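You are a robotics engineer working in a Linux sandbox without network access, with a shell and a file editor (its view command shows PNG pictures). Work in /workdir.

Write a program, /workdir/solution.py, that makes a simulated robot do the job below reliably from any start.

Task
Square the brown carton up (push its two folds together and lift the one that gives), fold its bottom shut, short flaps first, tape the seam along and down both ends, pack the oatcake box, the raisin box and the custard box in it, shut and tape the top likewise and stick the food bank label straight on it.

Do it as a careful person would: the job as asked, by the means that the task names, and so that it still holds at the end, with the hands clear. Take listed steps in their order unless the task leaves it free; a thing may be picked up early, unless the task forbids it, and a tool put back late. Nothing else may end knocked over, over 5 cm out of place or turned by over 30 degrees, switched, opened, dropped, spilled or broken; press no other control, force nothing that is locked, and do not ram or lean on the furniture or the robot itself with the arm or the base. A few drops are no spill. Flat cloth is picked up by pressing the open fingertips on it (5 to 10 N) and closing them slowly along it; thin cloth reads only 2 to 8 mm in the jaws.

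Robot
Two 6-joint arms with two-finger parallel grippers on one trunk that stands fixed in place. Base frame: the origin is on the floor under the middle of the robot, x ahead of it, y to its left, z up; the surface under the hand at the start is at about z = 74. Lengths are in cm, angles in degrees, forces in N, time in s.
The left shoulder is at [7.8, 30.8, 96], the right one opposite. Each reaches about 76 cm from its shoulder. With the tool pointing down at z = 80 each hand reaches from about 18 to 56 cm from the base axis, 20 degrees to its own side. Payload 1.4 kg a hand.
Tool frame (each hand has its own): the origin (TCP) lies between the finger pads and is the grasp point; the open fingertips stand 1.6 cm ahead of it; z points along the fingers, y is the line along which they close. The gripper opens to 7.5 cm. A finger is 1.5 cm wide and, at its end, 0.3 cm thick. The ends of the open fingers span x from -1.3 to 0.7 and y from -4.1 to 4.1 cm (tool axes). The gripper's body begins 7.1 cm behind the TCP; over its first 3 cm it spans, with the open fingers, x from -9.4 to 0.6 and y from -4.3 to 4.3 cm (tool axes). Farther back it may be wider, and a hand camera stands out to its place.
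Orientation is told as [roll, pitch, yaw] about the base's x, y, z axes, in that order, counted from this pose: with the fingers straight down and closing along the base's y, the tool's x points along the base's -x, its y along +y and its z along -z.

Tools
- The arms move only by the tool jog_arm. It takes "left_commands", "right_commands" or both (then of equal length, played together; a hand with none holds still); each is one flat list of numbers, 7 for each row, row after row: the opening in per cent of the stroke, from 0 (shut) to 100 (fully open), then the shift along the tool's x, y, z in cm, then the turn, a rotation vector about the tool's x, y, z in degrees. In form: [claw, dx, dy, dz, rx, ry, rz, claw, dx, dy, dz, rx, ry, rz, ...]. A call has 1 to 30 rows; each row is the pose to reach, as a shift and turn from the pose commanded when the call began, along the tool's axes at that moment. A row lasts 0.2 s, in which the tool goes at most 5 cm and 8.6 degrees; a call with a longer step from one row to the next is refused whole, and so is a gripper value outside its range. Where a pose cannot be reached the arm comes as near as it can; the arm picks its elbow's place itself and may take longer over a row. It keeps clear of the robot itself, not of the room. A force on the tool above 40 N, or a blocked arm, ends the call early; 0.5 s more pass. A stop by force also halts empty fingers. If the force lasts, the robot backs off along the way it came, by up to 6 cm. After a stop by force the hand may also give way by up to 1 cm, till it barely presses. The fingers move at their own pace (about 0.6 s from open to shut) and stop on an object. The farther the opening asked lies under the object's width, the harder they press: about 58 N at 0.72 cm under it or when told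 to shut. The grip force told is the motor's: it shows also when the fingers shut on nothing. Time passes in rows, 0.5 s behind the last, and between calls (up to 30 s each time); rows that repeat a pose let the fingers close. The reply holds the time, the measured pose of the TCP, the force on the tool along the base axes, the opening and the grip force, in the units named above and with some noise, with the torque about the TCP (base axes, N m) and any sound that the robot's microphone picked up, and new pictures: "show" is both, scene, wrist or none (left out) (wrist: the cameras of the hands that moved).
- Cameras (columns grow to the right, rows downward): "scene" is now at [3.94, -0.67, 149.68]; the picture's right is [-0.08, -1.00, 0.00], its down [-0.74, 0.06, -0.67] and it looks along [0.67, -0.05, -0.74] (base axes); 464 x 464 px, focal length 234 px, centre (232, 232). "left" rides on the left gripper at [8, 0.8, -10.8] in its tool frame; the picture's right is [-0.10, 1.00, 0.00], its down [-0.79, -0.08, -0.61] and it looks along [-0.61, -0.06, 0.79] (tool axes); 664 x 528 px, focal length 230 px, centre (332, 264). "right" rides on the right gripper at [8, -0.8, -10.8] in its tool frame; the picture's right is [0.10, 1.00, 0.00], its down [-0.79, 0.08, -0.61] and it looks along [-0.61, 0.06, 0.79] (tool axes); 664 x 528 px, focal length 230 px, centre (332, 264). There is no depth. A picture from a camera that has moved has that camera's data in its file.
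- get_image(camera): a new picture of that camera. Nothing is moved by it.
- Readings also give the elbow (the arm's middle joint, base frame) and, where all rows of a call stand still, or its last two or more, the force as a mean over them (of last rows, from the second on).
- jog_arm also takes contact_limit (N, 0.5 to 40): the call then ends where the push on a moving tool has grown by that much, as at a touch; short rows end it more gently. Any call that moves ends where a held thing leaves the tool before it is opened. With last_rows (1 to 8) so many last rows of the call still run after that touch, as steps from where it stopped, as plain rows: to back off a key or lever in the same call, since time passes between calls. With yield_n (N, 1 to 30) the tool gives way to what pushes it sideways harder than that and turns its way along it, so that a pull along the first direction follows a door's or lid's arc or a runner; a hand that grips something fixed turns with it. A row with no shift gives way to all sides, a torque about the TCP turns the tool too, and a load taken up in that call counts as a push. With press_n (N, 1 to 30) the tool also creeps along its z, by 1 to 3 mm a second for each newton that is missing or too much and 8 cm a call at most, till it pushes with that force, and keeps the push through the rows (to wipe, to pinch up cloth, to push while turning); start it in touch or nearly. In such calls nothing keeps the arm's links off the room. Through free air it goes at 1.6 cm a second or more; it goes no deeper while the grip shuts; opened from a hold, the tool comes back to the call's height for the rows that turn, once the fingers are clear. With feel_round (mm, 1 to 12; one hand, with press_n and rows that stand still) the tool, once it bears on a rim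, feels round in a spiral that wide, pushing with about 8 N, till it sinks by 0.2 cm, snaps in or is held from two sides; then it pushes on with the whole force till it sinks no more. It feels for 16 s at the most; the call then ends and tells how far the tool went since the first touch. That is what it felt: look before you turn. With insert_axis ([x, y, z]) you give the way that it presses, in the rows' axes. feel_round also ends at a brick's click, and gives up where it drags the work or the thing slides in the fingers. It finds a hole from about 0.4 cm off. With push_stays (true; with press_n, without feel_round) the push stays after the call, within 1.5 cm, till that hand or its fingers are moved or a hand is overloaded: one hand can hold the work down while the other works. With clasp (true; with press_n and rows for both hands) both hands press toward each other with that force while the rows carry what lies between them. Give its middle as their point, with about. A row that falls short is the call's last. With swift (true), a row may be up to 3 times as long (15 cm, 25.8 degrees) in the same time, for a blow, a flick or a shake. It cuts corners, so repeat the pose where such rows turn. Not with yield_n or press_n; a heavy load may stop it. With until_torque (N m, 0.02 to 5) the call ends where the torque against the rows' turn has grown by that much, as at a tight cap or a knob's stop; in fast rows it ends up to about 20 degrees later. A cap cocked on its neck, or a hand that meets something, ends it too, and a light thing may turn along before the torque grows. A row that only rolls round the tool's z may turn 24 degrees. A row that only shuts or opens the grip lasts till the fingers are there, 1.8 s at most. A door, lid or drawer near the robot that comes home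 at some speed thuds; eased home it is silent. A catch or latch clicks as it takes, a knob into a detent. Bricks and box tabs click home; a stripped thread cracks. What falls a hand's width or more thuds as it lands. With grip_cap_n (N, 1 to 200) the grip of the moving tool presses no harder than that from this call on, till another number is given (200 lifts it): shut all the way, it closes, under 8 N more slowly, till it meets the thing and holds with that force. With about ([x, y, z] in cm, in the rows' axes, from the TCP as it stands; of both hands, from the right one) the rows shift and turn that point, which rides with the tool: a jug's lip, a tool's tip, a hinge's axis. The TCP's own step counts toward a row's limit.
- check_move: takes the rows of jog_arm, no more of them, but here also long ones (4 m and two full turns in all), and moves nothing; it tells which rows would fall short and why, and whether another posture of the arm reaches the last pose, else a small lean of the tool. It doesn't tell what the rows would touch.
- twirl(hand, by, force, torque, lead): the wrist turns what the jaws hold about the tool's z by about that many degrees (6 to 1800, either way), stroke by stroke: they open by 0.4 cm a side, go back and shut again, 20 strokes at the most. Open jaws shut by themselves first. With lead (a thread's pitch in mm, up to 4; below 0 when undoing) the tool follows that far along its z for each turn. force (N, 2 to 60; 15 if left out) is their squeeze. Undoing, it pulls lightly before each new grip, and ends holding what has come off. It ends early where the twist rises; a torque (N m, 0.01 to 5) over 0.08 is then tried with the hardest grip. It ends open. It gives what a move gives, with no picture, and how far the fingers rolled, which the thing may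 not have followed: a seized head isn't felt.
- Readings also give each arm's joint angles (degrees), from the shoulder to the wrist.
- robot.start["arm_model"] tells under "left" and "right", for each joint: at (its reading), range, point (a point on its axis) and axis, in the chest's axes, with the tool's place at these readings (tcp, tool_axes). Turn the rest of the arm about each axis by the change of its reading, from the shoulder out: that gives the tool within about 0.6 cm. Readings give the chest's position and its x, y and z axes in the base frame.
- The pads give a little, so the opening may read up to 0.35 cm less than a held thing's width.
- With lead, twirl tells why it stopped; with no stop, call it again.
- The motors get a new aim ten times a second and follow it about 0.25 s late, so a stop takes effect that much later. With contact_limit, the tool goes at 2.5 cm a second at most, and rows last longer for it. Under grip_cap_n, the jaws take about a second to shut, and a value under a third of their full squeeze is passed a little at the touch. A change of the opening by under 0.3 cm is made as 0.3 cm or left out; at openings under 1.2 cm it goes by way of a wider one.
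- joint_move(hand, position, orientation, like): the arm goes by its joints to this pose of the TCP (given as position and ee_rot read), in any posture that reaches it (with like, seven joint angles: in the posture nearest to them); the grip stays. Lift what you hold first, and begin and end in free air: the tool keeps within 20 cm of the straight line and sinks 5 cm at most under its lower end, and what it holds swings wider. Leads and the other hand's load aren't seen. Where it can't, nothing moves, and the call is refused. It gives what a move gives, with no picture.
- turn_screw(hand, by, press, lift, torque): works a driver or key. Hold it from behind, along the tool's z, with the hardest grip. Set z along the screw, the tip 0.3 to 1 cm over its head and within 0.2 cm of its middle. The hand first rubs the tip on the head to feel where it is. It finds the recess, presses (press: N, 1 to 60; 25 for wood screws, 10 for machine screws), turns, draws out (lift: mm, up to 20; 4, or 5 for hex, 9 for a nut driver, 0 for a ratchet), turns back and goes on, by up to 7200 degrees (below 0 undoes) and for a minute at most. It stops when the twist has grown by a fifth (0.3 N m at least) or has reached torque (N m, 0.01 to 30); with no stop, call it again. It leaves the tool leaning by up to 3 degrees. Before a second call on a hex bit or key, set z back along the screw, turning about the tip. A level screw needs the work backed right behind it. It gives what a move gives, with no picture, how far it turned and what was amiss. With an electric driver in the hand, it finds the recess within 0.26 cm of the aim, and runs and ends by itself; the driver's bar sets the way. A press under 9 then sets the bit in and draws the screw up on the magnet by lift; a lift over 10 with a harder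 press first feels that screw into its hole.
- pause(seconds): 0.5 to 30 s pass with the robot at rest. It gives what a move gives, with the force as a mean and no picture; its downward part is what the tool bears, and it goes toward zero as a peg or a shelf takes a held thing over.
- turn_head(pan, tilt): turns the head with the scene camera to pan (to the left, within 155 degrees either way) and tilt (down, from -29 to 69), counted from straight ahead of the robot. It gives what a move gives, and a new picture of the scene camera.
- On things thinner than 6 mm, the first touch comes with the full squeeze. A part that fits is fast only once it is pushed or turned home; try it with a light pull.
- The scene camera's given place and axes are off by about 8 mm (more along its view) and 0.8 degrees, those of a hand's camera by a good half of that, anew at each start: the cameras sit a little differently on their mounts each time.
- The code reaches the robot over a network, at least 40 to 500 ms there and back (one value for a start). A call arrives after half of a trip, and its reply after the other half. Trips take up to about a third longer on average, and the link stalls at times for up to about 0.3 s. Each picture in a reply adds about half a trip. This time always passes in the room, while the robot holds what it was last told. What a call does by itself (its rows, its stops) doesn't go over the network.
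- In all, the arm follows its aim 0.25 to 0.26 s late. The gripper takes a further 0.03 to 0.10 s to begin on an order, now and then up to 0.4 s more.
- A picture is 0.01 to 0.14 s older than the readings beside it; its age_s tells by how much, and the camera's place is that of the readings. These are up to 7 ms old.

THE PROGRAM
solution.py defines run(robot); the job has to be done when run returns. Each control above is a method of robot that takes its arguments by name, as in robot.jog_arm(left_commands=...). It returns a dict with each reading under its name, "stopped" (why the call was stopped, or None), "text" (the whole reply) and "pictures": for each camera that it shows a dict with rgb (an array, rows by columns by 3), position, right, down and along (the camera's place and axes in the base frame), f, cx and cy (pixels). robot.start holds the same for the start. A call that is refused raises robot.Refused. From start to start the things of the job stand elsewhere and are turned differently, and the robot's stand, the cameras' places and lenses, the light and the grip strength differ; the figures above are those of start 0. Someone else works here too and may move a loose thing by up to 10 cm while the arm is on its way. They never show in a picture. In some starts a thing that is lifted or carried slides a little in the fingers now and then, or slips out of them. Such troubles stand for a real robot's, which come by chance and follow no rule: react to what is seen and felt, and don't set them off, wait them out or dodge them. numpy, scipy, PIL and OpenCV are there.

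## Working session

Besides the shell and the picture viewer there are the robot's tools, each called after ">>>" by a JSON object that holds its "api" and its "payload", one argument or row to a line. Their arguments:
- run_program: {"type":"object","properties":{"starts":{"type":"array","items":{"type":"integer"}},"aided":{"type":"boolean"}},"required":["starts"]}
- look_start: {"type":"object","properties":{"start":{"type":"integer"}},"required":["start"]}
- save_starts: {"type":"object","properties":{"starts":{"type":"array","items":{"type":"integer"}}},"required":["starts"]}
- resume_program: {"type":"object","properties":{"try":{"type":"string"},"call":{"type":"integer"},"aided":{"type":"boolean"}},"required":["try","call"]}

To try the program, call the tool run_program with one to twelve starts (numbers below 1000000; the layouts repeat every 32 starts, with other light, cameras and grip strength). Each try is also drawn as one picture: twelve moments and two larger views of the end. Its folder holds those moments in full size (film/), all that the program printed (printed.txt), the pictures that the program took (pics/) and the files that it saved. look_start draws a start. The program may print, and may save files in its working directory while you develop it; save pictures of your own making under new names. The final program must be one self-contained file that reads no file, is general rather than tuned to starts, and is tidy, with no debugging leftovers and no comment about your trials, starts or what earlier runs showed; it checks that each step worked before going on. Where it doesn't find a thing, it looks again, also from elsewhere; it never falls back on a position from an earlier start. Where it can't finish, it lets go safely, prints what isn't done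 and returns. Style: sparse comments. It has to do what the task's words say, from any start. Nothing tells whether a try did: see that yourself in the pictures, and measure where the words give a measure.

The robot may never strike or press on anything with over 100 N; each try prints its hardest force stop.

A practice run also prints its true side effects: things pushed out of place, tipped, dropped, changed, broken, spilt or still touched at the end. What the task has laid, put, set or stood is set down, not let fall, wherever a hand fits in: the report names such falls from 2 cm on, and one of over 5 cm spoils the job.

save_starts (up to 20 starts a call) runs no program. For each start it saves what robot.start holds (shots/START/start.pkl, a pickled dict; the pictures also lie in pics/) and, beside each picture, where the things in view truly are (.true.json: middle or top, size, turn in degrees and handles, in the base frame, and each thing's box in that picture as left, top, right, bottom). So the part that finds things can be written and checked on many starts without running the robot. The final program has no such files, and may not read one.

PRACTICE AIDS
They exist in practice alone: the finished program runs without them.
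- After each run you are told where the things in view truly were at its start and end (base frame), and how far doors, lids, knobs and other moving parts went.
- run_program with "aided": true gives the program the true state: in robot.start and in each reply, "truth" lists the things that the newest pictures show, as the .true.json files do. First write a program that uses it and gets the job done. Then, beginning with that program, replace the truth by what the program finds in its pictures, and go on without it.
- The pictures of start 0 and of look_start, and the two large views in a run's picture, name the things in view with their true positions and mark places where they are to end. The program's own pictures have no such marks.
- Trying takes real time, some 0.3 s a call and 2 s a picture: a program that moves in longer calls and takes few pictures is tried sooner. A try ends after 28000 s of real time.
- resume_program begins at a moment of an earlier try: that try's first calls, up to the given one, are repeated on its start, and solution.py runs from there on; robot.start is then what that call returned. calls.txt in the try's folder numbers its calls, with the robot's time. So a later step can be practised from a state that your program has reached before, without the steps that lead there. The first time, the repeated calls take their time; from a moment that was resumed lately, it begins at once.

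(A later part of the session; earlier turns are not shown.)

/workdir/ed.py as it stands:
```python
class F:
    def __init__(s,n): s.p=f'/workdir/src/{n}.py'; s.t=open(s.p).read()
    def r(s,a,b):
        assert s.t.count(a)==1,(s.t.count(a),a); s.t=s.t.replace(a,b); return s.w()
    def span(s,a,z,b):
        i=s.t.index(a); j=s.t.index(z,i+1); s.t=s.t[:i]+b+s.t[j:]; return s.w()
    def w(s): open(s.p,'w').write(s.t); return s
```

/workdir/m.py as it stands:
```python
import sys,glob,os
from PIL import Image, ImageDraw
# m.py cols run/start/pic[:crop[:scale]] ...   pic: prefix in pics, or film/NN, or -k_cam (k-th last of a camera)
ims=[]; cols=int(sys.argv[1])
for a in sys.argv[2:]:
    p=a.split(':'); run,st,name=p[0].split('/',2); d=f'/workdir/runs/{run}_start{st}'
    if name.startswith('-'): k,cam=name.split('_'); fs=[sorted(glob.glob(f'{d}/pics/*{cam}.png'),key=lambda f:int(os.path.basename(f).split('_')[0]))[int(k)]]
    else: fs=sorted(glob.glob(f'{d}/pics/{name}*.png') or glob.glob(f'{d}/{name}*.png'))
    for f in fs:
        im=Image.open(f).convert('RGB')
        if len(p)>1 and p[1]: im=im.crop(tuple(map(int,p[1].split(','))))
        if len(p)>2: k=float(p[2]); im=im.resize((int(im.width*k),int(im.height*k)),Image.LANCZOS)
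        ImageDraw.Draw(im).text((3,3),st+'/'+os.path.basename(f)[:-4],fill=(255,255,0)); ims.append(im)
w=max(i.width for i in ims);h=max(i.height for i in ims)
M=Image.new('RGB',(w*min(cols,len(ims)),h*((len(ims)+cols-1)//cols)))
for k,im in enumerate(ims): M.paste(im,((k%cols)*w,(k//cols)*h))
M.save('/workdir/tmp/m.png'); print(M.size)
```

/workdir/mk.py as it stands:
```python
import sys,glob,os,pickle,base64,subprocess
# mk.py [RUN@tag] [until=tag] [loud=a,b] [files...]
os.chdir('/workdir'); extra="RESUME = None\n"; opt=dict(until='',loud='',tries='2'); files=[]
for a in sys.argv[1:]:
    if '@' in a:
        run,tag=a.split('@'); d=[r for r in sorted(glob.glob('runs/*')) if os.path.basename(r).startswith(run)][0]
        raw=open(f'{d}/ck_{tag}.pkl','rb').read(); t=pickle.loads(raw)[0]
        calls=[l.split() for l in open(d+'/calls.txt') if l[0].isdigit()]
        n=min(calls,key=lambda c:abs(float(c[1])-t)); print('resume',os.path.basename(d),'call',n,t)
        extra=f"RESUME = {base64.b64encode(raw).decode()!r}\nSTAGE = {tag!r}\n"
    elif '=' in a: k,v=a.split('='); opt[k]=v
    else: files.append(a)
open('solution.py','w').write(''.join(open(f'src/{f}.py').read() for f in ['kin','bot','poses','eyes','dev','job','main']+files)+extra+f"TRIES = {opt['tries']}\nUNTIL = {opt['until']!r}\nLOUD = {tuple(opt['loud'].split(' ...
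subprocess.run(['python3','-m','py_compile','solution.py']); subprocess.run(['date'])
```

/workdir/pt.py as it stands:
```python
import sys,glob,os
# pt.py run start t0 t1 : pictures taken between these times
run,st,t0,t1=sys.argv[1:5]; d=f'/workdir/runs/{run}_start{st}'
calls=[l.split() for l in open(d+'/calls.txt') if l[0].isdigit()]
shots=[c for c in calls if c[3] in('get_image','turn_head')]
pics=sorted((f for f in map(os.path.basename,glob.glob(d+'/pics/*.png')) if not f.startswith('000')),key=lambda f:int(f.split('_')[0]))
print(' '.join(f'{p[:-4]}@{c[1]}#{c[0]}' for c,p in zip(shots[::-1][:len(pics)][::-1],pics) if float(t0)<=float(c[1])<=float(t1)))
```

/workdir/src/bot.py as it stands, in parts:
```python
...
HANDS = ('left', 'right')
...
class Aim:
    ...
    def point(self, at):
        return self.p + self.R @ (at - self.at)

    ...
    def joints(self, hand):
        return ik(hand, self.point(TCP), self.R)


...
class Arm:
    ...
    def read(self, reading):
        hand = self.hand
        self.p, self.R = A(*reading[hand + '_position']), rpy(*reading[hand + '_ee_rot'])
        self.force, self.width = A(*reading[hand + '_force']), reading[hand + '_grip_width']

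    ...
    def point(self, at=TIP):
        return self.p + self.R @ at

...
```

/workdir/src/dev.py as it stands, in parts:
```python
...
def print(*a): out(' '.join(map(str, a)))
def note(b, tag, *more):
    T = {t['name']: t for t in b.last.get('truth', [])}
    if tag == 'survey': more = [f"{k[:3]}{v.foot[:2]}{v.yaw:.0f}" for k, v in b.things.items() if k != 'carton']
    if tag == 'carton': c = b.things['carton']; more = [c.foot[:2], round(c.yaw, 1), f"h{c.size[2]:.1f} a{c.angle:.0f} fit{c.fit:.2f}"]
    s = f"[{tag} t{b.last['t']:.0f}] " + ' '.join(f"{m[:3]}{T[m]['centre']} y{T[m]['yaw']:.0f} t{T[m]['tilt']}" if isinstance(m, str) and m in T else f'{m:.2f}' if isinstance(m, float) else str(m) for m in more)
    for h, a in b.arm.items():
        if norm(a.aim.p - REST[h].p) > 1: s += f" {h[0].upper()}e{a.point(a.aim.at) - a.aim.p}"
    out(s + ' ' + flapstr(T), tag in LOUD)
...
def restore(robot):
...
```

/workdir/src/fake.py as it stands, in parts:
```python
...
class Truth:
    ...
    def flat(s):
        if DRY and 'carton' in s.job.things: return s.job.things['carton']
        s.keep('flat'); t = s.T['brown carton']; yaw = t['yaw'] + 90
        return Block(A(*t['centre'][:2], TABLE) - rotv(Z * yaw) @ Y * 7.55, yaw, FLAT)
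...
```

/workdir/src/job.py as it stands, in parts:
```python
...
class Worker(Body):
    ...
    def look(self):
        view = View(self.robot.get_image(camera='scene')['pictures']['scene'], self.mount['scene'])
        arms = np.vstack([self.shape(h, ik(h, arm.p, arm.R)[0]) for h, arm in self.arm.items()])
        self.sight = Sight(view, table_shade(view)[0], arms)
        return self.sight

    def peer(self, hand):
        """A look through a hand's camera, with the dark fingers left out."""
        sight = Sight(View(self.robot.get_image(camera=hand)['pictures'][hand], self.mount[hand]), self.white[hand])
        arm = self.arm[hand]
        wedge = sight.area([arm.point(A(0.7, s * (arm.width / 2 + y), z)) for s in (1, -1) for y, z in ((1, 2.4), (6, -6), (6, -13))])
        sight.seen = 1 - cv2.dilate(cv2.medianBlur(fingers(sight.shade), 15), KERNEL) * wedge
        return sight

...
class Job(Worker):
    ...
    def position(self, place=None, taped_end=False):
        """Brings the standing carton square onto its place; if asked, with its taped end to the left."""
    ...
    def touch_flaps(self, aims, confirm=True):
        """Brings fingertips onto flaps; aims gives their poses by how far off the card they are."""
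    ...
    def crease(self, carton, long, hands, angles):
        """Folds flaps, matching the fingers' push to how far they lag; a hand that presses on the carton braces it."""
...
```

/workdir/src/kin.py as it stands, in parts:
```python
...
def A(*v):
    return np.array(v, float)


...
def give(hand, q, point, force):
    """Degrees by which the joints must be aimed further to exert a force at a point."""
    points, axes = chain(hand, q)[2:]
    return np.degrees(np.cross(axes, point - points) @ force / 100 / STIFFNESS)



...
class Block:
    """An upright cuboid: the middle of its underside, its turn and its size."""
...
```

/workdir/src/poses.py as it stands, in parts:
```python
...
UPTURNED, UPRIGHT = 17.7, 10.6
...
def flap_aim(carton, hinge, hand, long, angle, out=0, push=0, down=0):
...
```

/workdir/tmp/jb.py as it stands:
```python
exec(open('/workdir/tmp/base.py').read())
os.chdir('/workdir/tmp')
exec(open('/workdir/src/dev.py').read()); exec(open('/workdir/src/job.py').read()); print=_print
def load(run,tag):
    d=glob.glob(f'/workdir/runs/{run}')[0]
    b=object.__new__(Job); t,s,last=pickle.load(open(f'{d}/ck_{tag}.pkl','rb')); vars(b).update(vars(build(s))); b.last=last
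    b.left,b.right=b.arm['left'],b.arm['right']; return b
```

```bash
cd /workdir; for s in 2 8 17 18 25 5 13 22 21 26 29; do echo "-- $s"; grep -E "^\[(under|raised|pinned)|^square" runs/101_start$s/full.txt | cut -c1-130 | head -8 | tr '\n' '|' | sed 's/square_up: the fold did not come up/FAIL/g'; echo; grep -B6 -m1 "^\[pinned" runs/101_start$s/full.txt | grep "^\[carton" | tail -1 | cut -c1-60; done
```

```text
-- 2
[pinned t154] [3.  0. -20.] Le[-0.2 -0.3 -0.5] Re[0. 0.1 0.7] lw=2|[under t156] -0.96 Le[-0.2 -0.3 -0.5] Re[-0.3 -1. -0.3] lw=2|[raised t161] Le[0. -0.3 -0.6] Re[-0.1 1.7 1. ] lw=2|FAIL|[pinned t205] [3.  0. -20.] Le[-0.2 -0.4 -0.5] Re[0. -0.  0.7] lw=2|[under t208] -1.18 Le[-0.2 -0.4 -0.5] Re[-0.2 -0.8 -0.3] lw=2|[raised t212] Le[-0.1 -0.4 -0.5] Re[-1.3 1.3 0.4] fbf=-2 lw=62|
[carton t135] [41.1 -6.2] 0.00 h1.3 a0 fit1.00 
-- 8
[pinned t184] [3.  -0.2 -20. ] Le[-0.3 -0.2 -0.4] Re[0.1 -0.  1.1] lw=2|[under t187] -0.90 Le[-0.3 -0.2 -0.4] Re[-0.2 -1.1 -0.3] lw=2|[raised t192] Le[0.2 -0.3 -0.4] Re[0. 1.7 0.8] lw=2|FAIL|[pinned t240] [3.  -0.3 -20. ] Le[-0.3 -0.1 -0.4] Re[0.1 0.1 1.1] lw=2|[under t243] -1.06 Le[-0.3 -0.1 -0.4] Re[-0.3 -0.9 -0.3] lw=2|[raised t248] Le[-0.3 -0.1 -0.4] Re[0.1 1.6 0.8] lw=2|FAIL|
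[carton t162] [40.5 -6. ] -3.80 h1.3 a-4 fit0.99 
-- 17
[pinned t152] [3. -0. -16.] Le[-0.3 -0.2 -0.2] Re[0.1 -0.1 0.9] lw=2|[under t155] -0.80 Le[-0.3 -0.2 -0.2] Re[-0.4 -1.2 -0.1] lw=2|[raised t160] Le[-0.1 -0.4 -0.5] Re[-0.2 1.8 0.8] lw=2|FAIL|[pinned t216] [3.  0. -16.] Le[-0.1 -0.1 -0.2] Re[0.2 -0.  0.9] lw=2|[under t220] -0.96 Le[-0.1 -0.1 -0.2] Re[-0.2 -1. -0.1] lw=2|[raised t224] Le[-0.1 -0.3 -0.5] Re[-0.4 1.7 1. ] lw=2|FAIL|
[carton t129] [38.6 -10.9] -0.40 h1.3 a-0 fit1.00 
-- 18
[pinned t142] [3. -0. -20.] Le[-0.1 -0.4 -0.3] Re[0. 0. 1.] bbf=2 lw=2|[under t145] -1.13 Le[-0.1 -0.4 -0.3] Re[-0.2 -0.9 -0.3] bbf=2 lw=2|[raised t150] Le[0.1 -0.4 -0.3] Re[-0.2 1.8 0.9] bbf=2 lw=2|FAIL|[pinned t193] [3.  0. -20.] Le[-0.1 -0.4 -0.4] Re[-0.  0.1 1. ] lw=2|[under t196] -0.85 Le[-0.1 -0.4 -0.4] Re[-0.3 -1.1 -0.3] lw=2|[raised t201] Le[-0.1 -0.4 -0.4] Re[-0.3 1.8 1. ] lw=2|FAIL|
[carton t124] [41.1 -6.5] -0.80 h1.3 a-1 fit1.00 
-- 25
[pinned t186] [3.  -0.2 -16. ] Le[-0.2 -0.1 -0.4] Re[0.1 -0.1 0.6] lw=2|[under t190] -0.70 Le[-0.2 -0.1 -0.4] Re[-0.3 -1.3 -0.2] lw=2|[raised t195] Le[0.1 -0.5 -0.7] Re[0.1 1.7 0.9] lw=2|FAIL|[pinned t258] [3.  -0.3 -18. ] Le[-0.2 -0.2 -0.5] Re[0.1 -0.  0.5] lw=2|[under t262] -0.58 Le[-0.2 -0.1 -0.5] Re[-0.5 -1.4 -0.2] lw=2|[raised t267] Le[0.1 -0.5 -0.8] Re[0.2 1.7 0.8] lw=2|FAIL|
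[carton t158] [39.5 -12.2] -4.50 h1.3 a-4 fit0.99 
-- 5
[pinned t161] [3.  0.5 -20. ] Le[-0.6 -0.3 -0.5] Re[0.1 0.1 1.1] lw=2|[under t164] -1.53 Le[-0.6 -0.3 -0.5] Re[0. -0.5 -0.4] lw=3|[raised t168] Le[-0.6 -0.2 -0.5] Re[-1.7 1.6 0.3] fbf=-2 lw=65|
[carton t143] [46.5 -11.6] 9.80 h1.3 a10 fit0.99 
-- 13
[pinned t159] [3.  0. -20.] Le[-0.4 0.2 -0.6] Re[-0.  0.  0.8] lw=2|[under t163] -1.16 Le[-0.4 0.2 -0.6] Re[-0.1 -0.8 -0.3] lw=2|[raised t168] Le[-0.4 0.2 -0.5] Re[-1.4 1.6 0.3] fbf=-2 lw=64|
[carton t126] [44.1 -15.7] 0.80 h1.3 a1 fit0.99 
-- 22
[pinned t158] [3.  0.3 -20. ] Le[-0.4 0.1 -0.4] Re[-0. -0.  1.3] lw=2|[under t161] -0.36 Le[-0.4 0.2 -0.4] Re[0.1 -1.6 -0.1] lw=2|[raised t166] Le[-0.4 0.2 -0.4] Re[-1.9 1.7 0.4] fbf=-2 lw=64|
[carton t126] [43.4 -16.5] 4.90 h1.3 a5 fit0.99 
-- 21
[pinned t121] [3.  -0.1 -20. ] Le[-0.6 0. -0.4] Re[-0.1 0.2 1.1] lw=2|[under t124] -0.37 Le[-0.6 0. -0.4] Re[-0.3 -1.6 -0.1] lw=2|[raised t129] Le[-0.6 0.3 -0.4] Re[-1.7 1.7 0.2] fbf=-2 lw=62|
[carton t100] [48.5 -12.5] -1.90 h1.3 a-2 fit1.00 
-- 26
[pinned t124] [3.  0. -20.] Le[-0.7 0.4 -0.8] Re[-0.1 -0.  1.7] lw=2|[under t128] -0.26 Le[-0.7 0.4 -0.8] Re[-0.1 -1.7 -0.2] lw=2|[raised t132] Le[-0.6 0.4 -0.7] Re[-1.4 2.1 0.5] fbf=-3 lw=66|
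[carton t103] [51.4 -24.4] 0.00 h1.3 a0 fit0.99 
-- 29
[pinned t152] [3.  0.1 -20. ] Le[-0.5 -0.1 -0.2] Re[0.1 -0.  0.3] lw=2|[under t155] 0.01 Le[-0.5 0. -0.3] Re[0.2 -2.  0.1] lw=2|[raised t160] Le[-0.5 0.1 -0.3] Re[-1.5 1.5 0.4] fbf=-2 lw=61|
[carton t134] [43.3 -9.3] 1.50 h1.3 a2 fit0.99 
```

```bash
cd /workdir && python3 - <<'EOF'
from ed import F
p=F('poses')
p.r("TIP + A(0, 0.35 * up, -up), flat.W @ (Y if angle < 90 else inward) * f, 0)","TIP - A(0, 3.8, up), flat.W @ (Y if angle < 90 else inward) * f, 100)")
p.r('"""The right fingertip on the fold that gives,','"""The right hand\'s lower finger under the fold that gives,')
EOF
for s in 21 26 2; do echo "-- $s"; awk '/== short1/{f=1} f' runs/101_start$s/full.txt | grep -v survey | head -19 | cut -c1-135 | sed 's/crease//' ; done
```

```text
-- 21
== short1 228.9
[carton t229] [42.6 -0.5] 3.70 h25.2 a4 fit1.00 
[unmoved t238] carton [-0.1 -0.2] -0.40 0.97 Le[-0.1 -0.1 -0.2] Re[-3. -0.4 -2.9] rbf=92
[ t247] 12 -0.56 5.50 [0. 0.] Le[0.  0.6 -0.3] Re[-0.8 -0.4 -0.9] bbf=4 fbf=12 lw=87 rbf=92
[ t248] 18 -0.03 4.50 [-0.3 -1.2] Le[-0.4 0.5 -0.4] Re[-0.1 -0.4 -0.7] bbf=5 fbf=12 lw=87 rbf=92
[ t249] 24 0.36 4.50 [-0.9 -2. ] Le[-0.7 0.5 -0.5] Re[0.6 -0.5 -0.4] bbf=7 fbf=13 lw=87 rbf=92
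[ t250] 30 0.62 5.10 [-1.9 -2. ] Le[-0.9 0.5 -0.5] Re[1.2 -0.7 -0.4] bbf=9 fbf=15 lw=87 rbf=92
[ t251] 30 0.56 6.20 [-2. -2.] Le[-0.8 0.5 -0.5] Re[1.1 -0.7 -0.5] bbf=9 fbf=15 lw=87 rbf=92
[ t252] 30 0.46 7.20 [-2. -2.] Le[-0.7 0.5 -0.7] Re[1.1 -0.7 -0.5] bbf=9 fbf=17 lw=87 rbf=92
[ t253] 30 0.25 8.00 [-2. -2.] Le[-0.6 0.6 -0.9] Re[1. -0.8 -0.6] bbf=9 fbf=20 ftf=2 lw=87 rbf=92
[ t254] 36 0.37 8.50 [-2. -2.] Le[-0.7 0.7 -0.9] Re[1.4 -0.8 -0.6] bbf=11 fbf=24 ftf=5 lw=87 rbf=92
[ t255] 43 0.33 9.20 [-2. -2.] Le[-0.7 0.6 -1. ] Re[1.8 -1. -0.6] bbf=14 fbf=34 ftf=9 lw=87 rbf=92
[ t256] 50 0.47 9.80 [-2. -2.] Le[-0.7 0.4 -0.7] Re[2.5 -1.1 -0.7] bbf=16 fbf=37 ftf=12 lw=87 rbf=92
[ t257] 50 0.40 10.00 [-2. -2.] Le[-0.7 0.4 -0.7] Re[2.5 -1.1 -0.8] bbf=17 fbf=37 ftf=13 lw=87 rbf=92
[ t258] 58 0.42 10.00 [-2. -2.] Le[-0.9 0.3 -0.5] Re[3. -1.3 -0.8] bbf=19 fbf=42 ftf=18 lw=87 rbf=92
[ t259] 66 0.47 10.00 [-2. -2.] Le[-0.8 0.1 -0.5] Re[3.3 -1.3 -0.3] bbf=20 fbf=59 ftf=18 lw=87 rbf=92
[ t260] 66 0.47 10.00 [-2. -2.] Le[-0.8 0.1 -0.5] Re[3.3 -1.3 -0.2] bbf=20 fbf=59 ftf=18 lw=87 rbf=92
[ t261] 66 0.47 10.00 [-2. -2.] Le[-0.8 0.1 -0.5] Re[3.3 -1.3 -0.2] bbf=20 fbf=59 ftf=18 lw=87 rbf=92
[ t262] 66 0.47 10.00 [-2. -2.] Le[-0.8 0.1 -0.5] Re[3.3 -1.3 -0.2] bbf=20 fbf=59 ftf=18 lw=87 rbf=92
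-- 26
== short1 235.5
[carton t236] [43.4 0.4] 1.90 h25.2 a2 fit0.99 
  ! t243 stopped in row 25 (right hand): the force on the tool passed its limit at 40 N (the readings are from after the stop); the com
fold_long: an arm was stopped on its way
[carton t251] [43.4 0.3] 1.50 h25.2 a2 fit0.99 
[unmoved t260] carton [0.3 0.3] -1.50 0.97 Le[-0.3 -0.2 0.3] Re[-3.1 -0.6 -2.9] lbf=91 lw=91 rbf=89
[ t268] 12 -0.40 5.50 [0. 0.] Le[-0.  0.9 -0.7] Re[-0.4 -0.7 -1. ] bbf=5 fbf=12 ftf=2 lw=87 rbf=89
[ t268] 18 -0.01 4.80 [-0.9 -1.4] Le[-0.4 0.9 -0.8] Re[0.2 -0.8 -1. ] bbf=7 fbf=12 lw=87 rbf=89
[ t269] 24 0.39 4.80 [-2. -2.] Le[-0.7 1. -0.8] Re[0.9 -0.9 -0.6] bbf=8 fbf=13 lw=87 rbf=89
[ t270] 30 0.46 5.40 [-2. -2.] Le[-0.9 1.2 -1.4] Re[1.4 -1.2 -0.6] bbf=9 fbf=13 lw=87 rbf=89
[ t271] 30 0.43 6.30 [-2. -2.] Le[-0.9 1.3 -1.4] Re[1.4 -1.2 -0.6] bbf=9 fbf=13 lw=87 rbf=89
[ t272] 36 0.51 7.10 [-2. -2.] Le[-1.3 1.9 -2. ] Re[1.8 -1.4 -0.4] bbf=11 fbf=10 ftf=2 lw=87 rbf=89
[ t273] 36 0.33 8.00 [-2. -2.] Le[-1.3 2.2 -2.4] Re[1.7 -1.4 -0.5] bbf=11 fbf=8 ftf=2 lw=87 rbf=89
[ t274] 43 0.22 8.60 [-2. -2.] Le[-1.9 2.4 -3.1] Re[2.1 -1.4 -0.4] bbf=13 fbf=8 ftf=6 lw=87 rbf=89
[ t275] 50 0.13 9.00 [-2. -2.] Le[-2.2 2.3 -3.2] Re[2.6 -1.6 -0.4] bbf=15 fbf=9 ftf=8 lw=87 rbf=89
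[ t276] 58 0.17 9.20 [-2. -2.] Le[-2.3 2.2 -2.7] Re[3.4 -1.8 -0.4] bbf=19 fbf=7 ftf=11 lw=87 rbf=89
[ t277] 66 0.06 9.50 [-2. -2.] Le[-2.1 2. -2.1] Re[4.3 -2.2 -0.6] bbf=24 fbf=3 ftf=14 lw=87 rbf=89
[ t278] 74 -0.00 9.60 [-2. -2.] Le[-1.9 1.8 -1.4] Re[5.1 -2.5 -0.5] bbf=28 fbf=2 ftf=15 lw=87 rbf=89
[ t279] 82 0.17 9.60 [-2. -2.] Le[-1.7 1.5 -0.7] Re[5.7 -2.7 0. ] bbf=31 btf=2 fbf=2 ftf=12 lw=87 rbf=89
-- 2
== short1 317.2
[carton t317] [40.2 1.8] -3.00 h25.2 a-3 fit0.99 lbf=98 lw=87
[unmoved t324] carton [0.4 -0.4] 1.50 0.97 Le[-0.2 0.1 -0.2] Re[0.1 0.4 0.5] lbf=96 lw=87 rbf=96
[ t331] 12 0.02 5.50 [0. 0.] Le[0.1 -0.1 0.1] Re[0.1 -0.2 0. ] bbf=4 fbf=13 lw=87 rbf=93
[ t332] 18 0.39 5.50 [0.2 0. ] Le[-0.2 -0.3 -0.1] Re[0.7 -0.3 0.1] bbf=6 fbf=16 lw=87 rbf=93
[ t333] 24 0.45 6.20 [-0.2 -0. ] Le[0. -0.5 -0. ] Re[1. -0.3 0.1] bbf=7 fbf=23 lw=87 rbf=93
[ t334] 24 0.44 7.10 [-0.5 -0.2] Le[0.1 -0.5 0.1] Re[1. -0.3 0.1] bbf=7 fbf=24 lw=87 rbf=93
[ t334] 30 0.64 7.80 [-0.6 -0.3] Le[-0. -0.5 0.1] Re[1.3 -0.3 0.3] bbf=8 fbf=30 ftf=2 lw=87 rbf=93
[ t335] 30 0.59 9.00 [-0.9 -0.3] Le[0. -0.5 0. ] Re[1.2 -0.3 0.3] bbf=8 fbf=30 ftf=2 lw=87 rbf=93
[ t336] 30 0.49 10.00 [-1.3 -0.3] Le[0.1 -0.5 -0. ] Re[1.1 -0.3 0.3] bbf=8 fbf=32 ftf=3 lw=87 rbf=93
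[ t337] 30 0.47 10.00 [-1.7 -0.3] Le[0.1 -0.5 -0. ] Re[1.1 -0.3 0.3] bbf=8 fbf=33 ftf=3 lw=87 rbf=93
[ t338] 30 0.46 10.00 [-2. -0.2] Le[0.1 -0.5 -0. ] Re[1.1 -0.3 0.3] bbf=8 fbf=33 ftf=3 lw=87 rbf=93
[ t339] 36 0.71 10.00 [-2. -0.2] Le[0. -0.5 -0.1] Re[1.4 -0.3 0.5] bbf=10 fbf=39 ftf=3 lw=87 rbf=93
[ t339] 36 0.69 10.00 [-2. 0.] Le[0. -0.5 -0. ] Re[1.4 -0.3 0.5] bbf=10 fbf=39 ftf=3 lw=87 rbf=93
[ t340] 36 0.68 10.00 [-2.  0.2] Le[0. -0.5 -0. ] Re[1.4 -0.3 0.5] bbf=10 fbf=39 ftf=3 lw=87 rbf=93
[ t341] 36 0.68 10.00 [-2.  0.4] Le[0. -0.5 -0. ] Re[1.4 -0.3 0.5] bbf=10 fbf=39 ftf=3 lw=87 rbf=93
[ t342] 36 0.68 10.00 [-2.  0.6] Le[0. -0.5 -0. ] Re[1.4 -0.3 0.5] bbf=10 fbf=39 ftf=3 lw=87 rbf=93
[ t343] 43 0.87 10.00 [-2.  0.7] Le[-0. -0.6 -0.3] Re[1.8 -0.4 0.9] bbf=11 btf=-2 fbf=50 ftf=4 lw=87 rbf=93
[ t344] 43 0.82 10.00 [-2.  1.2] Le[0. -0.6 -0.3] Re[1.8 -0.4 0.9] bbf=11 btf=-2 fbf=51 ftf=4 lw=87 rbf=93
```

```bash
cd /workdir && for s in 5 13 18 22; do echo "-- $s"; awk '/== short1/{f=1} /== long1/{f=0} f' runs/101_start$s/full.txt | grep -E "carton|crease" | sed -E 's/\[crease t[0-9]+\] ([0-9]+) [-0-9.]+ ([0-9.]+) .*\] /\1:\2 /; s/ (ftf|btf|lw)=[-0-9]+//g' | cut -c1-70| tr '\n' '|'; echo; done; for s in 2 21 13; do t=$(grep "== short1" runs/101_start$s/full.txt | cut -d' ' -f3); python3 pt.py 101 $s $t $(echo "$t+12"|bc); done
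```

```text
-- 5
[carton t258] [40.9 -0.1] -0.40 h25.2 a-0 fit0.99 |[unmoved t265] carton [-0.1 0. ] -0.70 0.99 Le[-0.1 -0. -0.2] Re[0.1 0|12:5.50 bbf=15 fbf=12 lbf=88 rbf=86|18:4.70 bbf=15 fbf=13 lbf=88 rbf=86|24:4.90 bbf=20 fbf=14 lbf=88 rbf=86|30:5.40 bbf=22 fbf=19 lbf=88 rbf=86|30:6.30 bbf=22 fbf=21 lbf=88 rbf=86|36:6.90 bbf=27 fbf=28 lbf=88 rbf=86|43:7.50 bbf=36 fbf=33 lbf=88 rbf=87|50:8.10 bbf=48 fbf=43 lbf=88 rbf=88|58:8.10 bbf=56 fbf=54 lbf=88 rbf=88|66:8.10 bbf=63 fbf=67 lbf=89 rbf=88|74:7.90 bbf=70 fbf=77 lbf=89 rbf=89|82:7.70 bbf=77 fbf=89|90:7.40 bbf=80|[carton t296] [41.3 -0.4] -4.90 h22.2 a-5 fit1.00 |
-- 13
[carton t273] [41. -0.1] 1.90 h25.2 a2 fit1.00 |[unmoved t283] carton [-0.2 0. ] 0.00 0.99 Le[-0. -0.2 0. ] Re[0.  0.5|12:5.50 bbf=13 fbf=12|18:5.00 bbf=15 fbf=14|24:5.20 bbf=17 fbf=18|30:5.80 bbf=19 fbf=25|36:6.60 bbf=24 fbf=31|36:7.50 bbf=28 fbf=31|43:8.00 bbf=43 fbf=38|50:8.10 bbf=50 fbf=46|58:8.00 bbf=58 fbf=57|66:7.90 bbf=66 fbf=67|74:7.80 bbf=76 fbf=77|82:7.50 bbf=85 fbf=84|90:7.20|[carton t322] [41.4 0.3] -3.00 h22.2 a-3 fit0.99 |
-- 18
[carton t347] [40.4 2. ] 1.10 h25.2 a1 fit0.99|[unmoved t354] carton [-0.2 -0.1] 0.40 0.98 Le[-0.  0. -0.1] Re[0.1 0.|12:5.50 bbf=14 fbf=12 lbf=86 rbf=89|18:4.30 bbf=14 fbf=14 lbf=86 rbf=89|24:4.00 bbf=15 fbf=18 lbf=86 rbf=89|30:4.30 bbf=18 fbf=23 lbf=86 rbf=89|36:4.60 bbf=23 fbf=28 lbf=86 rbf=89|43:5.00 bbf=25 fbf=34 lbf=86 rbf=89|43:5.90 bbf=26 fbf=34 lbf=86 rbf=89|50:6.60 bbf=27 fbf=42 lbf=87 rbf=89|50:7.60 bbf=30 fbf=43 lbf=87 rbf=89|58:8.30 bbf=47 fbf=49 lbf=88 rbf=89|66:8.70 bbf=65 fbf=58 lbf=88 rbf=89|74:8.40 bbf=76 fbf=67 lbf=89 rbf=89|82:8.10 bbf=81 fbf=84 rbf=89|90:7.40 bbf=88|[carton t386] [40.4 1.7] -2.20 h22.2 a-2 fit0.99|
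-- 22
[carton t266] [40. -1.1] -1.10 h25.2 a-1 fit1.00 |[unmoved t274] carton [-0.4 0. ] 0.70 0.99 Le[-0.2 0. -0.2] Re[0.3 0.2|12:5.50 bbf=14 fbf=12 lbf=86|18:4.40 bbf=14 fbf=12 lbf=86|24:4.40 bbf=17 fbf=14 lbf=86|30:5.00 bbf=19 fbf=18 lbf=86|30:5.90 bbf=19 fbf=20 lbf=86|36:6.60 bbf=21 fbf=26 lbf=86|36:7.60 bbf=21 fbf=27 lbf=86|36:8.50 bbf=25 fbf=30 lbf=86|43:8.90 bbf=46 fbf=35 lbf=86|50:8.70 bbf=63 fbf=42 lbf=87|58:8.00 bbf=70 fbf=51 lbf=88|66:7.50 bbf=86 fbf=58|74:6.70 fbf=66|82:6.30 fbf=87|90:6.10|90:6.90|[carton t314] [39.9 -1.1] -7.50 h22.2 a-8 fit1.00 |bash: bc: command not found
Traceback (most recent call last):
  File "/workdir/pt.py", line 3, in <module>
    run,st,t0,t1=sys.argv[1:5]; d=f'/workdir/runs/{run}_start{st}'
    ^^^^^^^^^^^^
ValueError: not enough values to unpack (expected 4, got 3)
bash: bc: command not found
Traceback (most recent call last):
  File "/workdir/pt.py", line 3, in <module>
    run,st,t0,t1=sys.argv[1:5]; d=f'/workdir/runs/{run}_start{st}'
    ^^^^^^^^^^^^
ValueError: not enough values to unpack (expected 4, got 3)
bash: bc: command not found
Traceback (most recent call last):
  File "/workdir/pt.py", line 3, in <module>
    run,st,t0,t1=sys.argv[1:5]; d=f'/workdir/runs/{run}_start{st}'
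    ^^^^^^^^^^^^
ValueError: not enough values to unpack (expected 4, got 3)
```

```bash
cd /workdir && python3 pt.py 101 2 320 380; python3 pt.py 101 21 235 240; python3 pt.py 101 22 270 276; ls runs/101_start2/film runs/101_start21/film runs/101_start26/film | tr '\n' ' '
```

```text
205_scene@324.3#181 266_scene@379.3#239
149_scene@238.8#124
155_scene@273.9#130
runs/101_start2/film: 00_0s.png 01_29s.png 02_91s.png 03_126s.png 04_192s.png 05_247s.png 06_309s.png 07_342s.png 08_406s.png 09_449s.png 10_501s.png 11_504s.png  runs/101_start21/film: 00_0s.png 01_20s.png 02_49s.png 03_82s.png 04_101s.png 05_129s.png 06_160s.png 07_198s.png 08_239s.png 09_295s.png 10_298s.png 11_302s.png  runs/101_start26/film: 00_0s.png 01_28s.png 02_67s.png 03_91s.png 04_124s.png 05_166s.png 06_230s.png 07_260s.png 08_299s.png 09_313s.png 10_317s.png 11_323s.png 
```

```bash
cd /workdir && python3 m.py 4 101/2/205:150,60,350,260:2 101/21/149:150,60,350,260:2 101/22/155:150,60,350,260:2 101/2/film/07:100,60,300,260:2
```

```text
(1600, 400)
```

View /workdir/tmp/m.png

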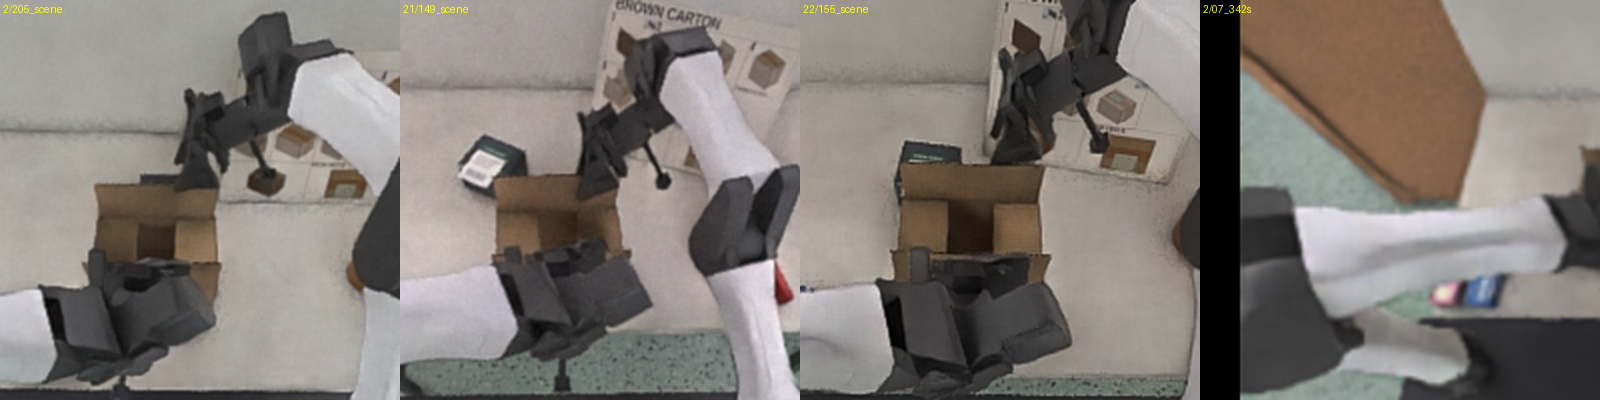

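```bash
cd /workdir && python3 - <<'EOF'
exec(open('/workdir/tmp/jb.py').read())
for x,y,yaw in ((40.2,1.8,-3),(42.6,-0.5,3.7),(40,-1.1,-1.1)):
  c=Block((x,y,74),yaw,(15,22,25))
  for a,o,f in ((0,3,0),(24,0,7),(50,0,9)):
    aim=flap_aim(c,UPTURNED,'right',True,a,o,f); q,m=aim.joints('right')
    print(x,a,q,round(m,1),give('right',q,aim.p,aim.f))
EOF
```

```text
40.2 0 [ 18.9  38.9  62.2  50.1  38.4 -54.9] 12.4 [0. 0. 0. 0. 0. 0.]
40.2 24 [ 21.7  25.4  84.4  38.5  39.8 -51.1] 27.2 [ 1.4  0.9  1.6  8.1 -2.6  1.6]
40.2 50 [ 23.   21.3  93.9  31.7  40.5 -49.4] 35.2 [ 1.3  2.2  2.6  9.6 -0.1  1.4]
42.6 0 [ 16.4  64.6  13.8  84.3  34.8 -69.2] -14.2 [0. 0. 0. 0. 0. 0.]
42.6 24 [ 17.9  37.6  63.9  59.1  35.3 -66.7] 13.4 [ 1.1  0.9  1.5  8.2 -0.8  1.6]
42.6 50 [ 18.6  32.   76.6  51.2  35.5 -65.6] 21.5 [1.  2.2 2.4 8.8 2.1 1.4]
40 0 [ 15.9  39.7  60.1  57.2  36.3 -62.3] 11.3 [0. 0. 0. 0. 0. 0.]
40 24 [ 18.1  25.5  83.3  45.5  37.2 -58.9] 26.5 [ 1.2  0.8  1.6  8.2 -1.7  1.6]
40 50 [ 19.1  21.2  93.2  38.7  37.6 -57.4] 34.6 [1.1 2.1 2.6 9.3 1.  1.4]
```

```bash
cd /workdir && cat > src/x1.py <<'EOF'

def run(robot):
    self = b = restore(robot); carton = b.position()
    b.touch_flaps(lambda out: {h: flap_aim(carton, b.hinge, h, True, 0, out) for h in HANDS})
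    b.look(); b.peer('right')
    b.crease(carton, True, HANDS, (12, 18, 24, 30))
    note(b, 'crease', 'brown carton', 'brown carton back bottom flap', b.right.point(), b.right.force, b.left.force)
    b.look(); b.peer('right'); b.peer('left')
    robot.turn_head(pan=150, tilt=-20)
EOF
python3 mk.py 101_start2@short1 loud=crease x1
```

```text
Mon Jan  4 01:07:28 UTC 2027
resume 101_start2 call ['177', '317.2', 's', 'jog_arm'] 317.2
```

>>> {"api": "resume_program", "payload": {
  "try": "101_start2",
  "call": 177,
  "aided": true
}}

```text
start 2: the program crashed; ended at 336 s after 17 calls; force stops 0; side effects: wj carton back bottom is still touched; wj carton front bottom is still touched; picture: runs/102_start2/film.png
truly, at the start (base frame, cm): brown carton middle [37.0, -12.5, 74.2], turned -90.0 degrees; oatcake box middle [26.3, 6.2, 76.0], turned -99.0 degrees; brown carton inside top [32.5, -12.5, 81.8], turned -90.0 degrees; raisin box middle [37.3, 6.3, 75.8], turned 72.0 degrees; custard box middle [48.2, 11.4, 76.1], turned -106.0 degrees; food bank label middle [59.0, 0.0, 81.5], turned -90.0 degrees; brown carton left bottom flap middle [28.5, -9.0, 74.8], turned to 0.0 degrees (shut 90.0, open 0.0); brown carton front bottom flap middle [28.1, -12.5, 74.2], turned to 0.0 degrees (shut 90.0, open 0.0); brown carton left wall middle [37.0, -9.0, 74.8], turned to 2.0 degrees (shut 90.0, open 0.0); brown carton back bottom flap middle [28.1, -27.5, 75.1], turned to 0.0 degrees (shut 90.0, open 0.0); brown carton back wall middle [37.0, -27.5, 75.1], turned to 178.0 degrees (shut 90.0, open 0.0); brown carton left top flap middle [45.5, -9.0, 74.8], turned to 0.0 degrees (shut 90.0, open 0.0); brown carton front top flap middle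 [45.9, -12.5, 74.2], turned to 0.0 degrees (shut 90.0, open 0.0); brown carton back top flap middle [45.9, -27.5, 75.1], turned to 0.0 degrees (shut 90.0, open 0.0); label feeder middle [61.6, 0.0, 77.7], turned -90.0 degrees; red tape gun middle [43.4, -49.6, 76.9], turned 10.0 degrees
truly, at the end (base frame, cm): brown carton middle [32.0, 2.6, 86.7], turned -94.0 degrees; oatcake box middle [28.2, 36.6, 76.0], turned -3.0 degrees; brown carton inside top [39.7, 2.1, 91.1], turned -94.0 degrees; raisin box middle [40.3, 45.6, 75.8], turned -4.0 degrees; custard box middle [27.0, 45.1, 76.1], turned 176.0 degrees; food bank label middle [61.3, 0.0, 81.5], turned -90.0 degrees; brown carton front bottom flap middle [34.1, 2.5, 94.9], turned to 33.3 degrees (shut 90.0, open 0.0); brown carton back bottom flap middle [46.9, 1.0, 95.5], turned to 5.7 degrees (shut 90.0, open 0.0); brown carton right bottom flap middle [39.3, -5.6, 91.2], turned to 93.1 degrees (shut 90.0, open 0.0); brown carton left bottom flap middle [40.0, 9.2, 91.3], turned to 90.3 degrees (shut 90.0, open 0.0); brown carton back wall middle [47.3, 1.0, 86.7], turned to 92.4 degrees (shut 90.0, open 0.0); brown carton right wall middle [38.9, -9.4, 86.7], turned to 87.6 degrees (shut 90.0, open 0.0); brown carton left wall middle [40.4, 13.0, 86.6], turned to 87.6 degrees (shut 90.0, open 0.0); brown carton front top flap middle [32.1, 2.6, 77.8], turned to 1.2 degrees (shut 90.0, open 0.0); brown carton back top flap middle [47.3, 1.0, 77.8], turned to 0.6 degrees (shut 90.0, open 0.0); brown carton left top flap middle [40.4, 13.0, 78.2], turned to -0.1 degrees (shut 90.0, open 0.0)
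truly, parts that move: brown carton left bottom flap turns from 90 (shut) to 0 (open) degrees: 0 at the start, 0 to 153.4 on the way, 90.3 at the end; brown carton front bottom flap turns from 90 (shut) to 0 (open) degrees: 0 at the start, -11.2 to 33.3 on the way, 33.3 at the end; brown carton left wall turns from 90 (shut) to 0 (open) degrees: 2 at the start, 2 to 134.5 on the way, 87.6 at the end; brown carton back bottom flap turns from 90 (shut) to 0 (open) degrees: 0 at the start, -8.9 to 5.7 on the way, 5.7 at the end; brown carton back wall turns from 90 (shut) to 0 (open) degrees: 178 at the start, 45.5 to 178 on the way, 92.4 at the end; brown carton left top flap turns from 90 (shut) to 0 (open) degrees: 0 at the start, -0.1 to 0 on the way, -0.1 at the end; brown carton front top flap turns from 90 (shut) to 0 (open) degrees: 0 at the start, 0 to 4.9 on the way, 1.2 at the end; brown carton back top flap turns from 90 (shut) to 0 (open) degrees: 0 at the start, 0 to 0.6 on the way, 0.6 at the end
[crease t332] 12 -0.13 5.50 [0. 0.] Le[0.2 -0.4 0.3] Re[-0. -0.3 -0.7] bbf=2 fbf=17 lw=87 rbf=93
[crease t333] 18 0.20 5.30 [0.5 -1.1] Le[-0.2 -0.4 -0.1] Re[0.5 -0.3 -0.6] bbf=4 fbf=21 lw=87 rbf=93
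[crease t334] 24 0.39 5.60 [0.3 -2. ] Le[-0.3 -0.5 -0.1] Re[0.8 -0.4 -0.5] bbf=4 fbf=26 lw=87 rbf=93
[crease t335] 30 0.58 6.30 [-0.1 -2. ] Le[-0.4 -0.6 -0.1] Re[1.2 -0.5 -0.4] bbf=6 fbf=32 lw=88 rbf=93
[crease t336] 30 0.45 7.40 [-0.7 -2. ] Le[-0.3 -0.6 -0.2] Re[1.1 -0.5 -0.4] bbf=6 fbf=33 lw=88 rbf=93
[crease t336] 30 0.44 8.20 [-1.3 -2. ] Le[-0.3 -0.6 -0.1] Re[1.1 -0.5 -0.4] bbf=6 fbf=33 lw=88 rbf=93
Traceback (most recent call last):
  File "solution.py", line 1842, in run
    note(b, 'crease', 'brown carton', 'brown carton back bottom flap', b.right.point(), b.right.force, b.left.force)
    ~~~~^^^^^^^^^^^^^^^^^^^^^^^^^^^^^^^^^^^^^^^^^^^^^^^^^^^^^^^^^^^^^^^^^^^^^^^^^^^^^^^^^^^^^^^^^^^^^^^^^^^^^^^^^^^^
  File "solution.py", line 967, in note
    s = f"[{tag} t{b.last['t']:.0f}] " + ' '.join(f"{m[:3]}{T[m]['centre']} y{T[m]['yaw']:.0f} t{T[m]['tilt']}" if isinstance(m, str) and m in T else f'{m:.2f}' if isinstance(m, float) else str(m) for m in more)
                                         ~~~~~~~~^^^^^^^^^^^^^^^^^^^^^^^^^^^^^^^^^^^^^^^^^^^^^^^^^^^^^^^^^^^^^^^^^^^^^^^^^^^^^^^^^^^^^^^^^^^^^^^^^^^^^^^^^^^^^^^^^^^^^^^^^^^^^^^^^^^^^^^^^^^^^^^^^^^^^^^^^^^^^^^^^^
  File "solution.py", line 967, in <genexpr>
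    s = f"[{tag} t{b.last['t']:.0f}] " + ' '.join(f"{m[:3]}{T[m]['centre']} y{T[m]['yaw']:.0f} t{T[m]['tilt']}" if isinstance(m, str) and m in T else f'{m:.2f}' if isinstance(m, float) else str(m) for m in more)
                                                                              ~~~~^^^^^^^
KeyError: 'yaw'
```

```bash
cd /workdir && python3 m.py 3 102/2/-1_scene:150,60,350,260:2.4 102/2/-1_right::0.9 102/2/-1_left::0.9
```

```text
Traceback (most recent call last):
  File "/workdir/m.py", line 7, in <module>
    if name.startswith('-'): k,cam=name.split('_'); fs=[sorted(glob.glob(f'{d}/pics/*{cam}.png'),key=lambda f:int(os.path.basename(f).split('_')[0]))[int(k)]]
                                                        ~~~~~~~~~~~~~~~~~~~~~~~~~~~~~~~~~~~~~~~~~~~~~~~~~~~~~~~~~~~~~~~~~~~~~~~~~~~~~~~~~~~~~~~~~~~~~^^^^^^^^
IndexError: list index out of range
```

View /workdir/tmp/m.png

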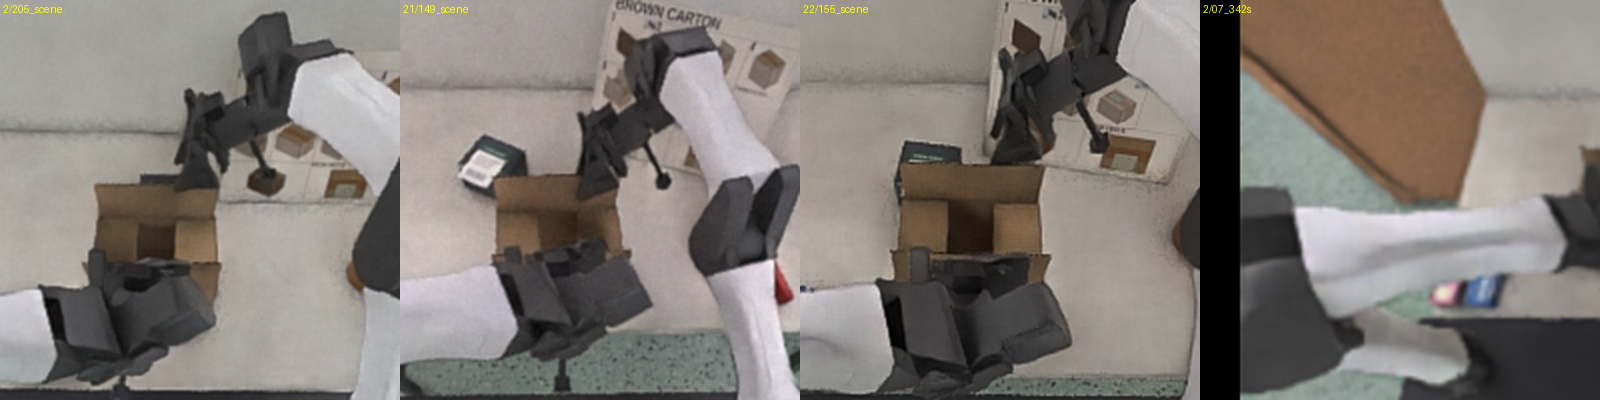

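```bash
cd /workdir && sed -i "s/, 'brown carton back bottom flap'//" src/x1.py && python3 mk.py 101_start2@short1 loud=crease x1
```

```text
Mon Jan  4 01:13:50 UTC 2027
resume 101_start2 call ['177', '317.2', 's', 'jog_arm'] 317.2
```

>>> {"api": "resume_program", "payload": {
  "try": "101_start2",
  "call": 177,
  "aided": true
}}

```text
start 2: the program ran to its end; ended at 337 s after 20 calls; force stops 0; side effects: wj carton back bottom is still touched; wj carton front bottom is still touched; picture: runs/103_start2/film.png
truly, at the start (base frame, cm): brown carton middle [37.0, -12.5, 74.2], turned -90.0 degrees; oatcake box middle [26.3, 6.2, 76.0], turned -99.0 degrees; brown carton inside top [32.5, -12.5, 81.8], turned -90.0 degrees; raisin box middle [37.3, 6.3, 75.8], turned 72.0 degrees; custard box middle [48.2, 11.4, 76.1], turned -106.0 degrees; food bank label middle [59.0, 0.0, 81.5], turned -90.0 degrees; brown carton left bottom flap middle [28.5, -9.0, 74.8], turned to 0.0 degrees (shut 90.0, open 0.0); brown carton front bottom flap middle [28.1, -12.5, 74.2], turned to 0.0 degrees (shut 90.0, open 0.0); brown carton left wall middle [37.0, -9.0, 74.8], turned to 2.0 degrees (shut 90.0, open 0.0); brown carton back bottom flap middle [28.1, -27.5, 75.1], turned to 0.0 degrees (shut 90.0, open 0.0); brown carton back wall middle [37.0, -27.5, 75.1], turned to 178.0 degrees (shut 90.0, open 0.0); brown carton left top flap middle [45.5, -9.0, 74.8], turned to 0.0 degrees (shut 90.0, open 0.0); brown carton front top flap middle [45.9, -12.5, 74.2], turned to 0.0 degrees (shut 90.0, open 0.0); brown carton back top flap middle [45.9, -27.5, 75.1], turned to 0.0 degrees (shut 90.0, open 0.0); label feeder middle [61.6,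 0.0, 77.7], turned -90.0 degrees; red tape gun middle [43.4, -49.6, 76.9], turned 10.0 degrees
truly, at the end (base frame, cm): brown carton middle [33.3, 4.0, 86.6], turned -100.0 degrees; brown carton inside top [40.8, 2.6, 91.1], turned -100.0 degrees; food bank label middle [61.3, 0.0, 81.5], turned -90.0 degrees; brown carton front bottom flap middle [35.0, 3.7, 95.1], turned to 27.9 degrees (shut 90.0, open 0.0); brown carton back bottom flap middle [46.9, 0.8, 95.3], turned to 21.6 degrees (shut 90.0, open 0.0); brown carton right bottom flap middle [39.6, -5.0, 91.1], turned to 93.1 degrees (shut 90.0, open 0.0); brown carton left bottom flap middle [41.9, 9.6, 91.3], turned to 90.2 degrees (shut 90.0, open 0.0); brown carton back wall middle [48.3, 0.6, 86.6], turned to 92.6 degrees (shut 90.0, open 0.0); brown carton right wall middle [38.8, -8.7, 86.6], turned to 87.4 degrees (shut 90.0, open 0.0); brown carton left wall middle [42.8, 13.3, 86.6], turned to 87.4 degrees (shut 90.0, open 0.0); brown carton back top flap middle [48.2, 0.6, 77.8], turned to 0.7 degrees (shut 90.0, open 0.0); label feeder middle [63.9, 0.0, 77.7], turned -90.0 degrees
truly, parts that move: brown carton left bottom flap turns from 90 (shut) to 0 (open) degrees: 0 at the start, 0 to 98.1 on the way, 90.2 at the end; brown carton front bottom flap turns from 90 (shut) to 0 (open) degrees: 0 at the start, -1.4 to 27.9 on the way, 27.9 at the end; brown carton left wall turns from 90 (shut) to 0 (open) degrees: 2 at the start, 2 to 87.6 on the way, 87.4 at the end; brown carton back bottom flap turns from 90 (shut) to 0 (open) degrees: 0 at the start, -1.1 to 21.6 on the way, 21.6 at the end; brown carton back wall turns from 90 (shut) to 0 (open) degrees: 178 at the start, 92.4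 to 178 on the way, 92.6 at the end; brown carton left top flap turns from 90 (shut) to 0 (open) degrees: 0 at the start, -0.1 to 0 on the way, -0.1 at the end; brown carton front top flap turns from 90 (shut) to 0 (open) degrees: 0 at the start, 0 to 1.6 on the way, 0.6 at the end; brown carton back top flap turns from 90 (shut) to 0 (open) degrees: 0 at the start, -0.3 to 0.7 on the way, 0.7 at the end
[crease t330] 12 -0.23 5.50 [0. 0.] Le[0.1 0.1 0.1] Re[-0.3 -0.2 -0.4] bbf=14 fbf=13 lw=87 rbf=93
[crease t331] 18 0.18 5.10 [0.3 -0.5] Le[-0.3 0. -0.4] Re[0.3 -0.3 -0.3] bbf=16 fbf=15 lw=87 rbf=93
[crease t332] 24 0.40 5.40 [-0.4 -1. ] Le[-0.5 -0. -0.4] Re[0.6 -0.3 -0.2] bbf=17 fbf=20 lw=87 rbf=93
[crease t333] 30 0.51 6.10 [-1.1 -1.5] Le[-0.3 -0.1 -0.2] Re[1. -0.3 -0. ] bbf=19 fbf=27 lw=87 rbf=93
[crease t334] 30 0.32 7.00 [-1.8 -1.9] Le[-0.2 -0.2 -0.2] Re[0.7 -0.3 -0.1] bbf=22 fbf=28 lw=87 rbf=93
[crease t334] bro[33.3, 4.0, 86.6] y-100 t90 [46. -1.6 97. ] [6.3 -0.7 0.3] [-6.3 2.9 1.6] Le[-0.2 -0.2 -0.2] Re[0.7 -0.3 -0.1] bbf=22 fbf=28 lw=87 rbf=93
```

```bash
cd /workdir && python3 m.py 3 103/2/-2_scene:150,60,350,260:2.4 103/2/-1_right::0.9 103/2/-2_right::0.9
```

```text
(1791, 480)
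```

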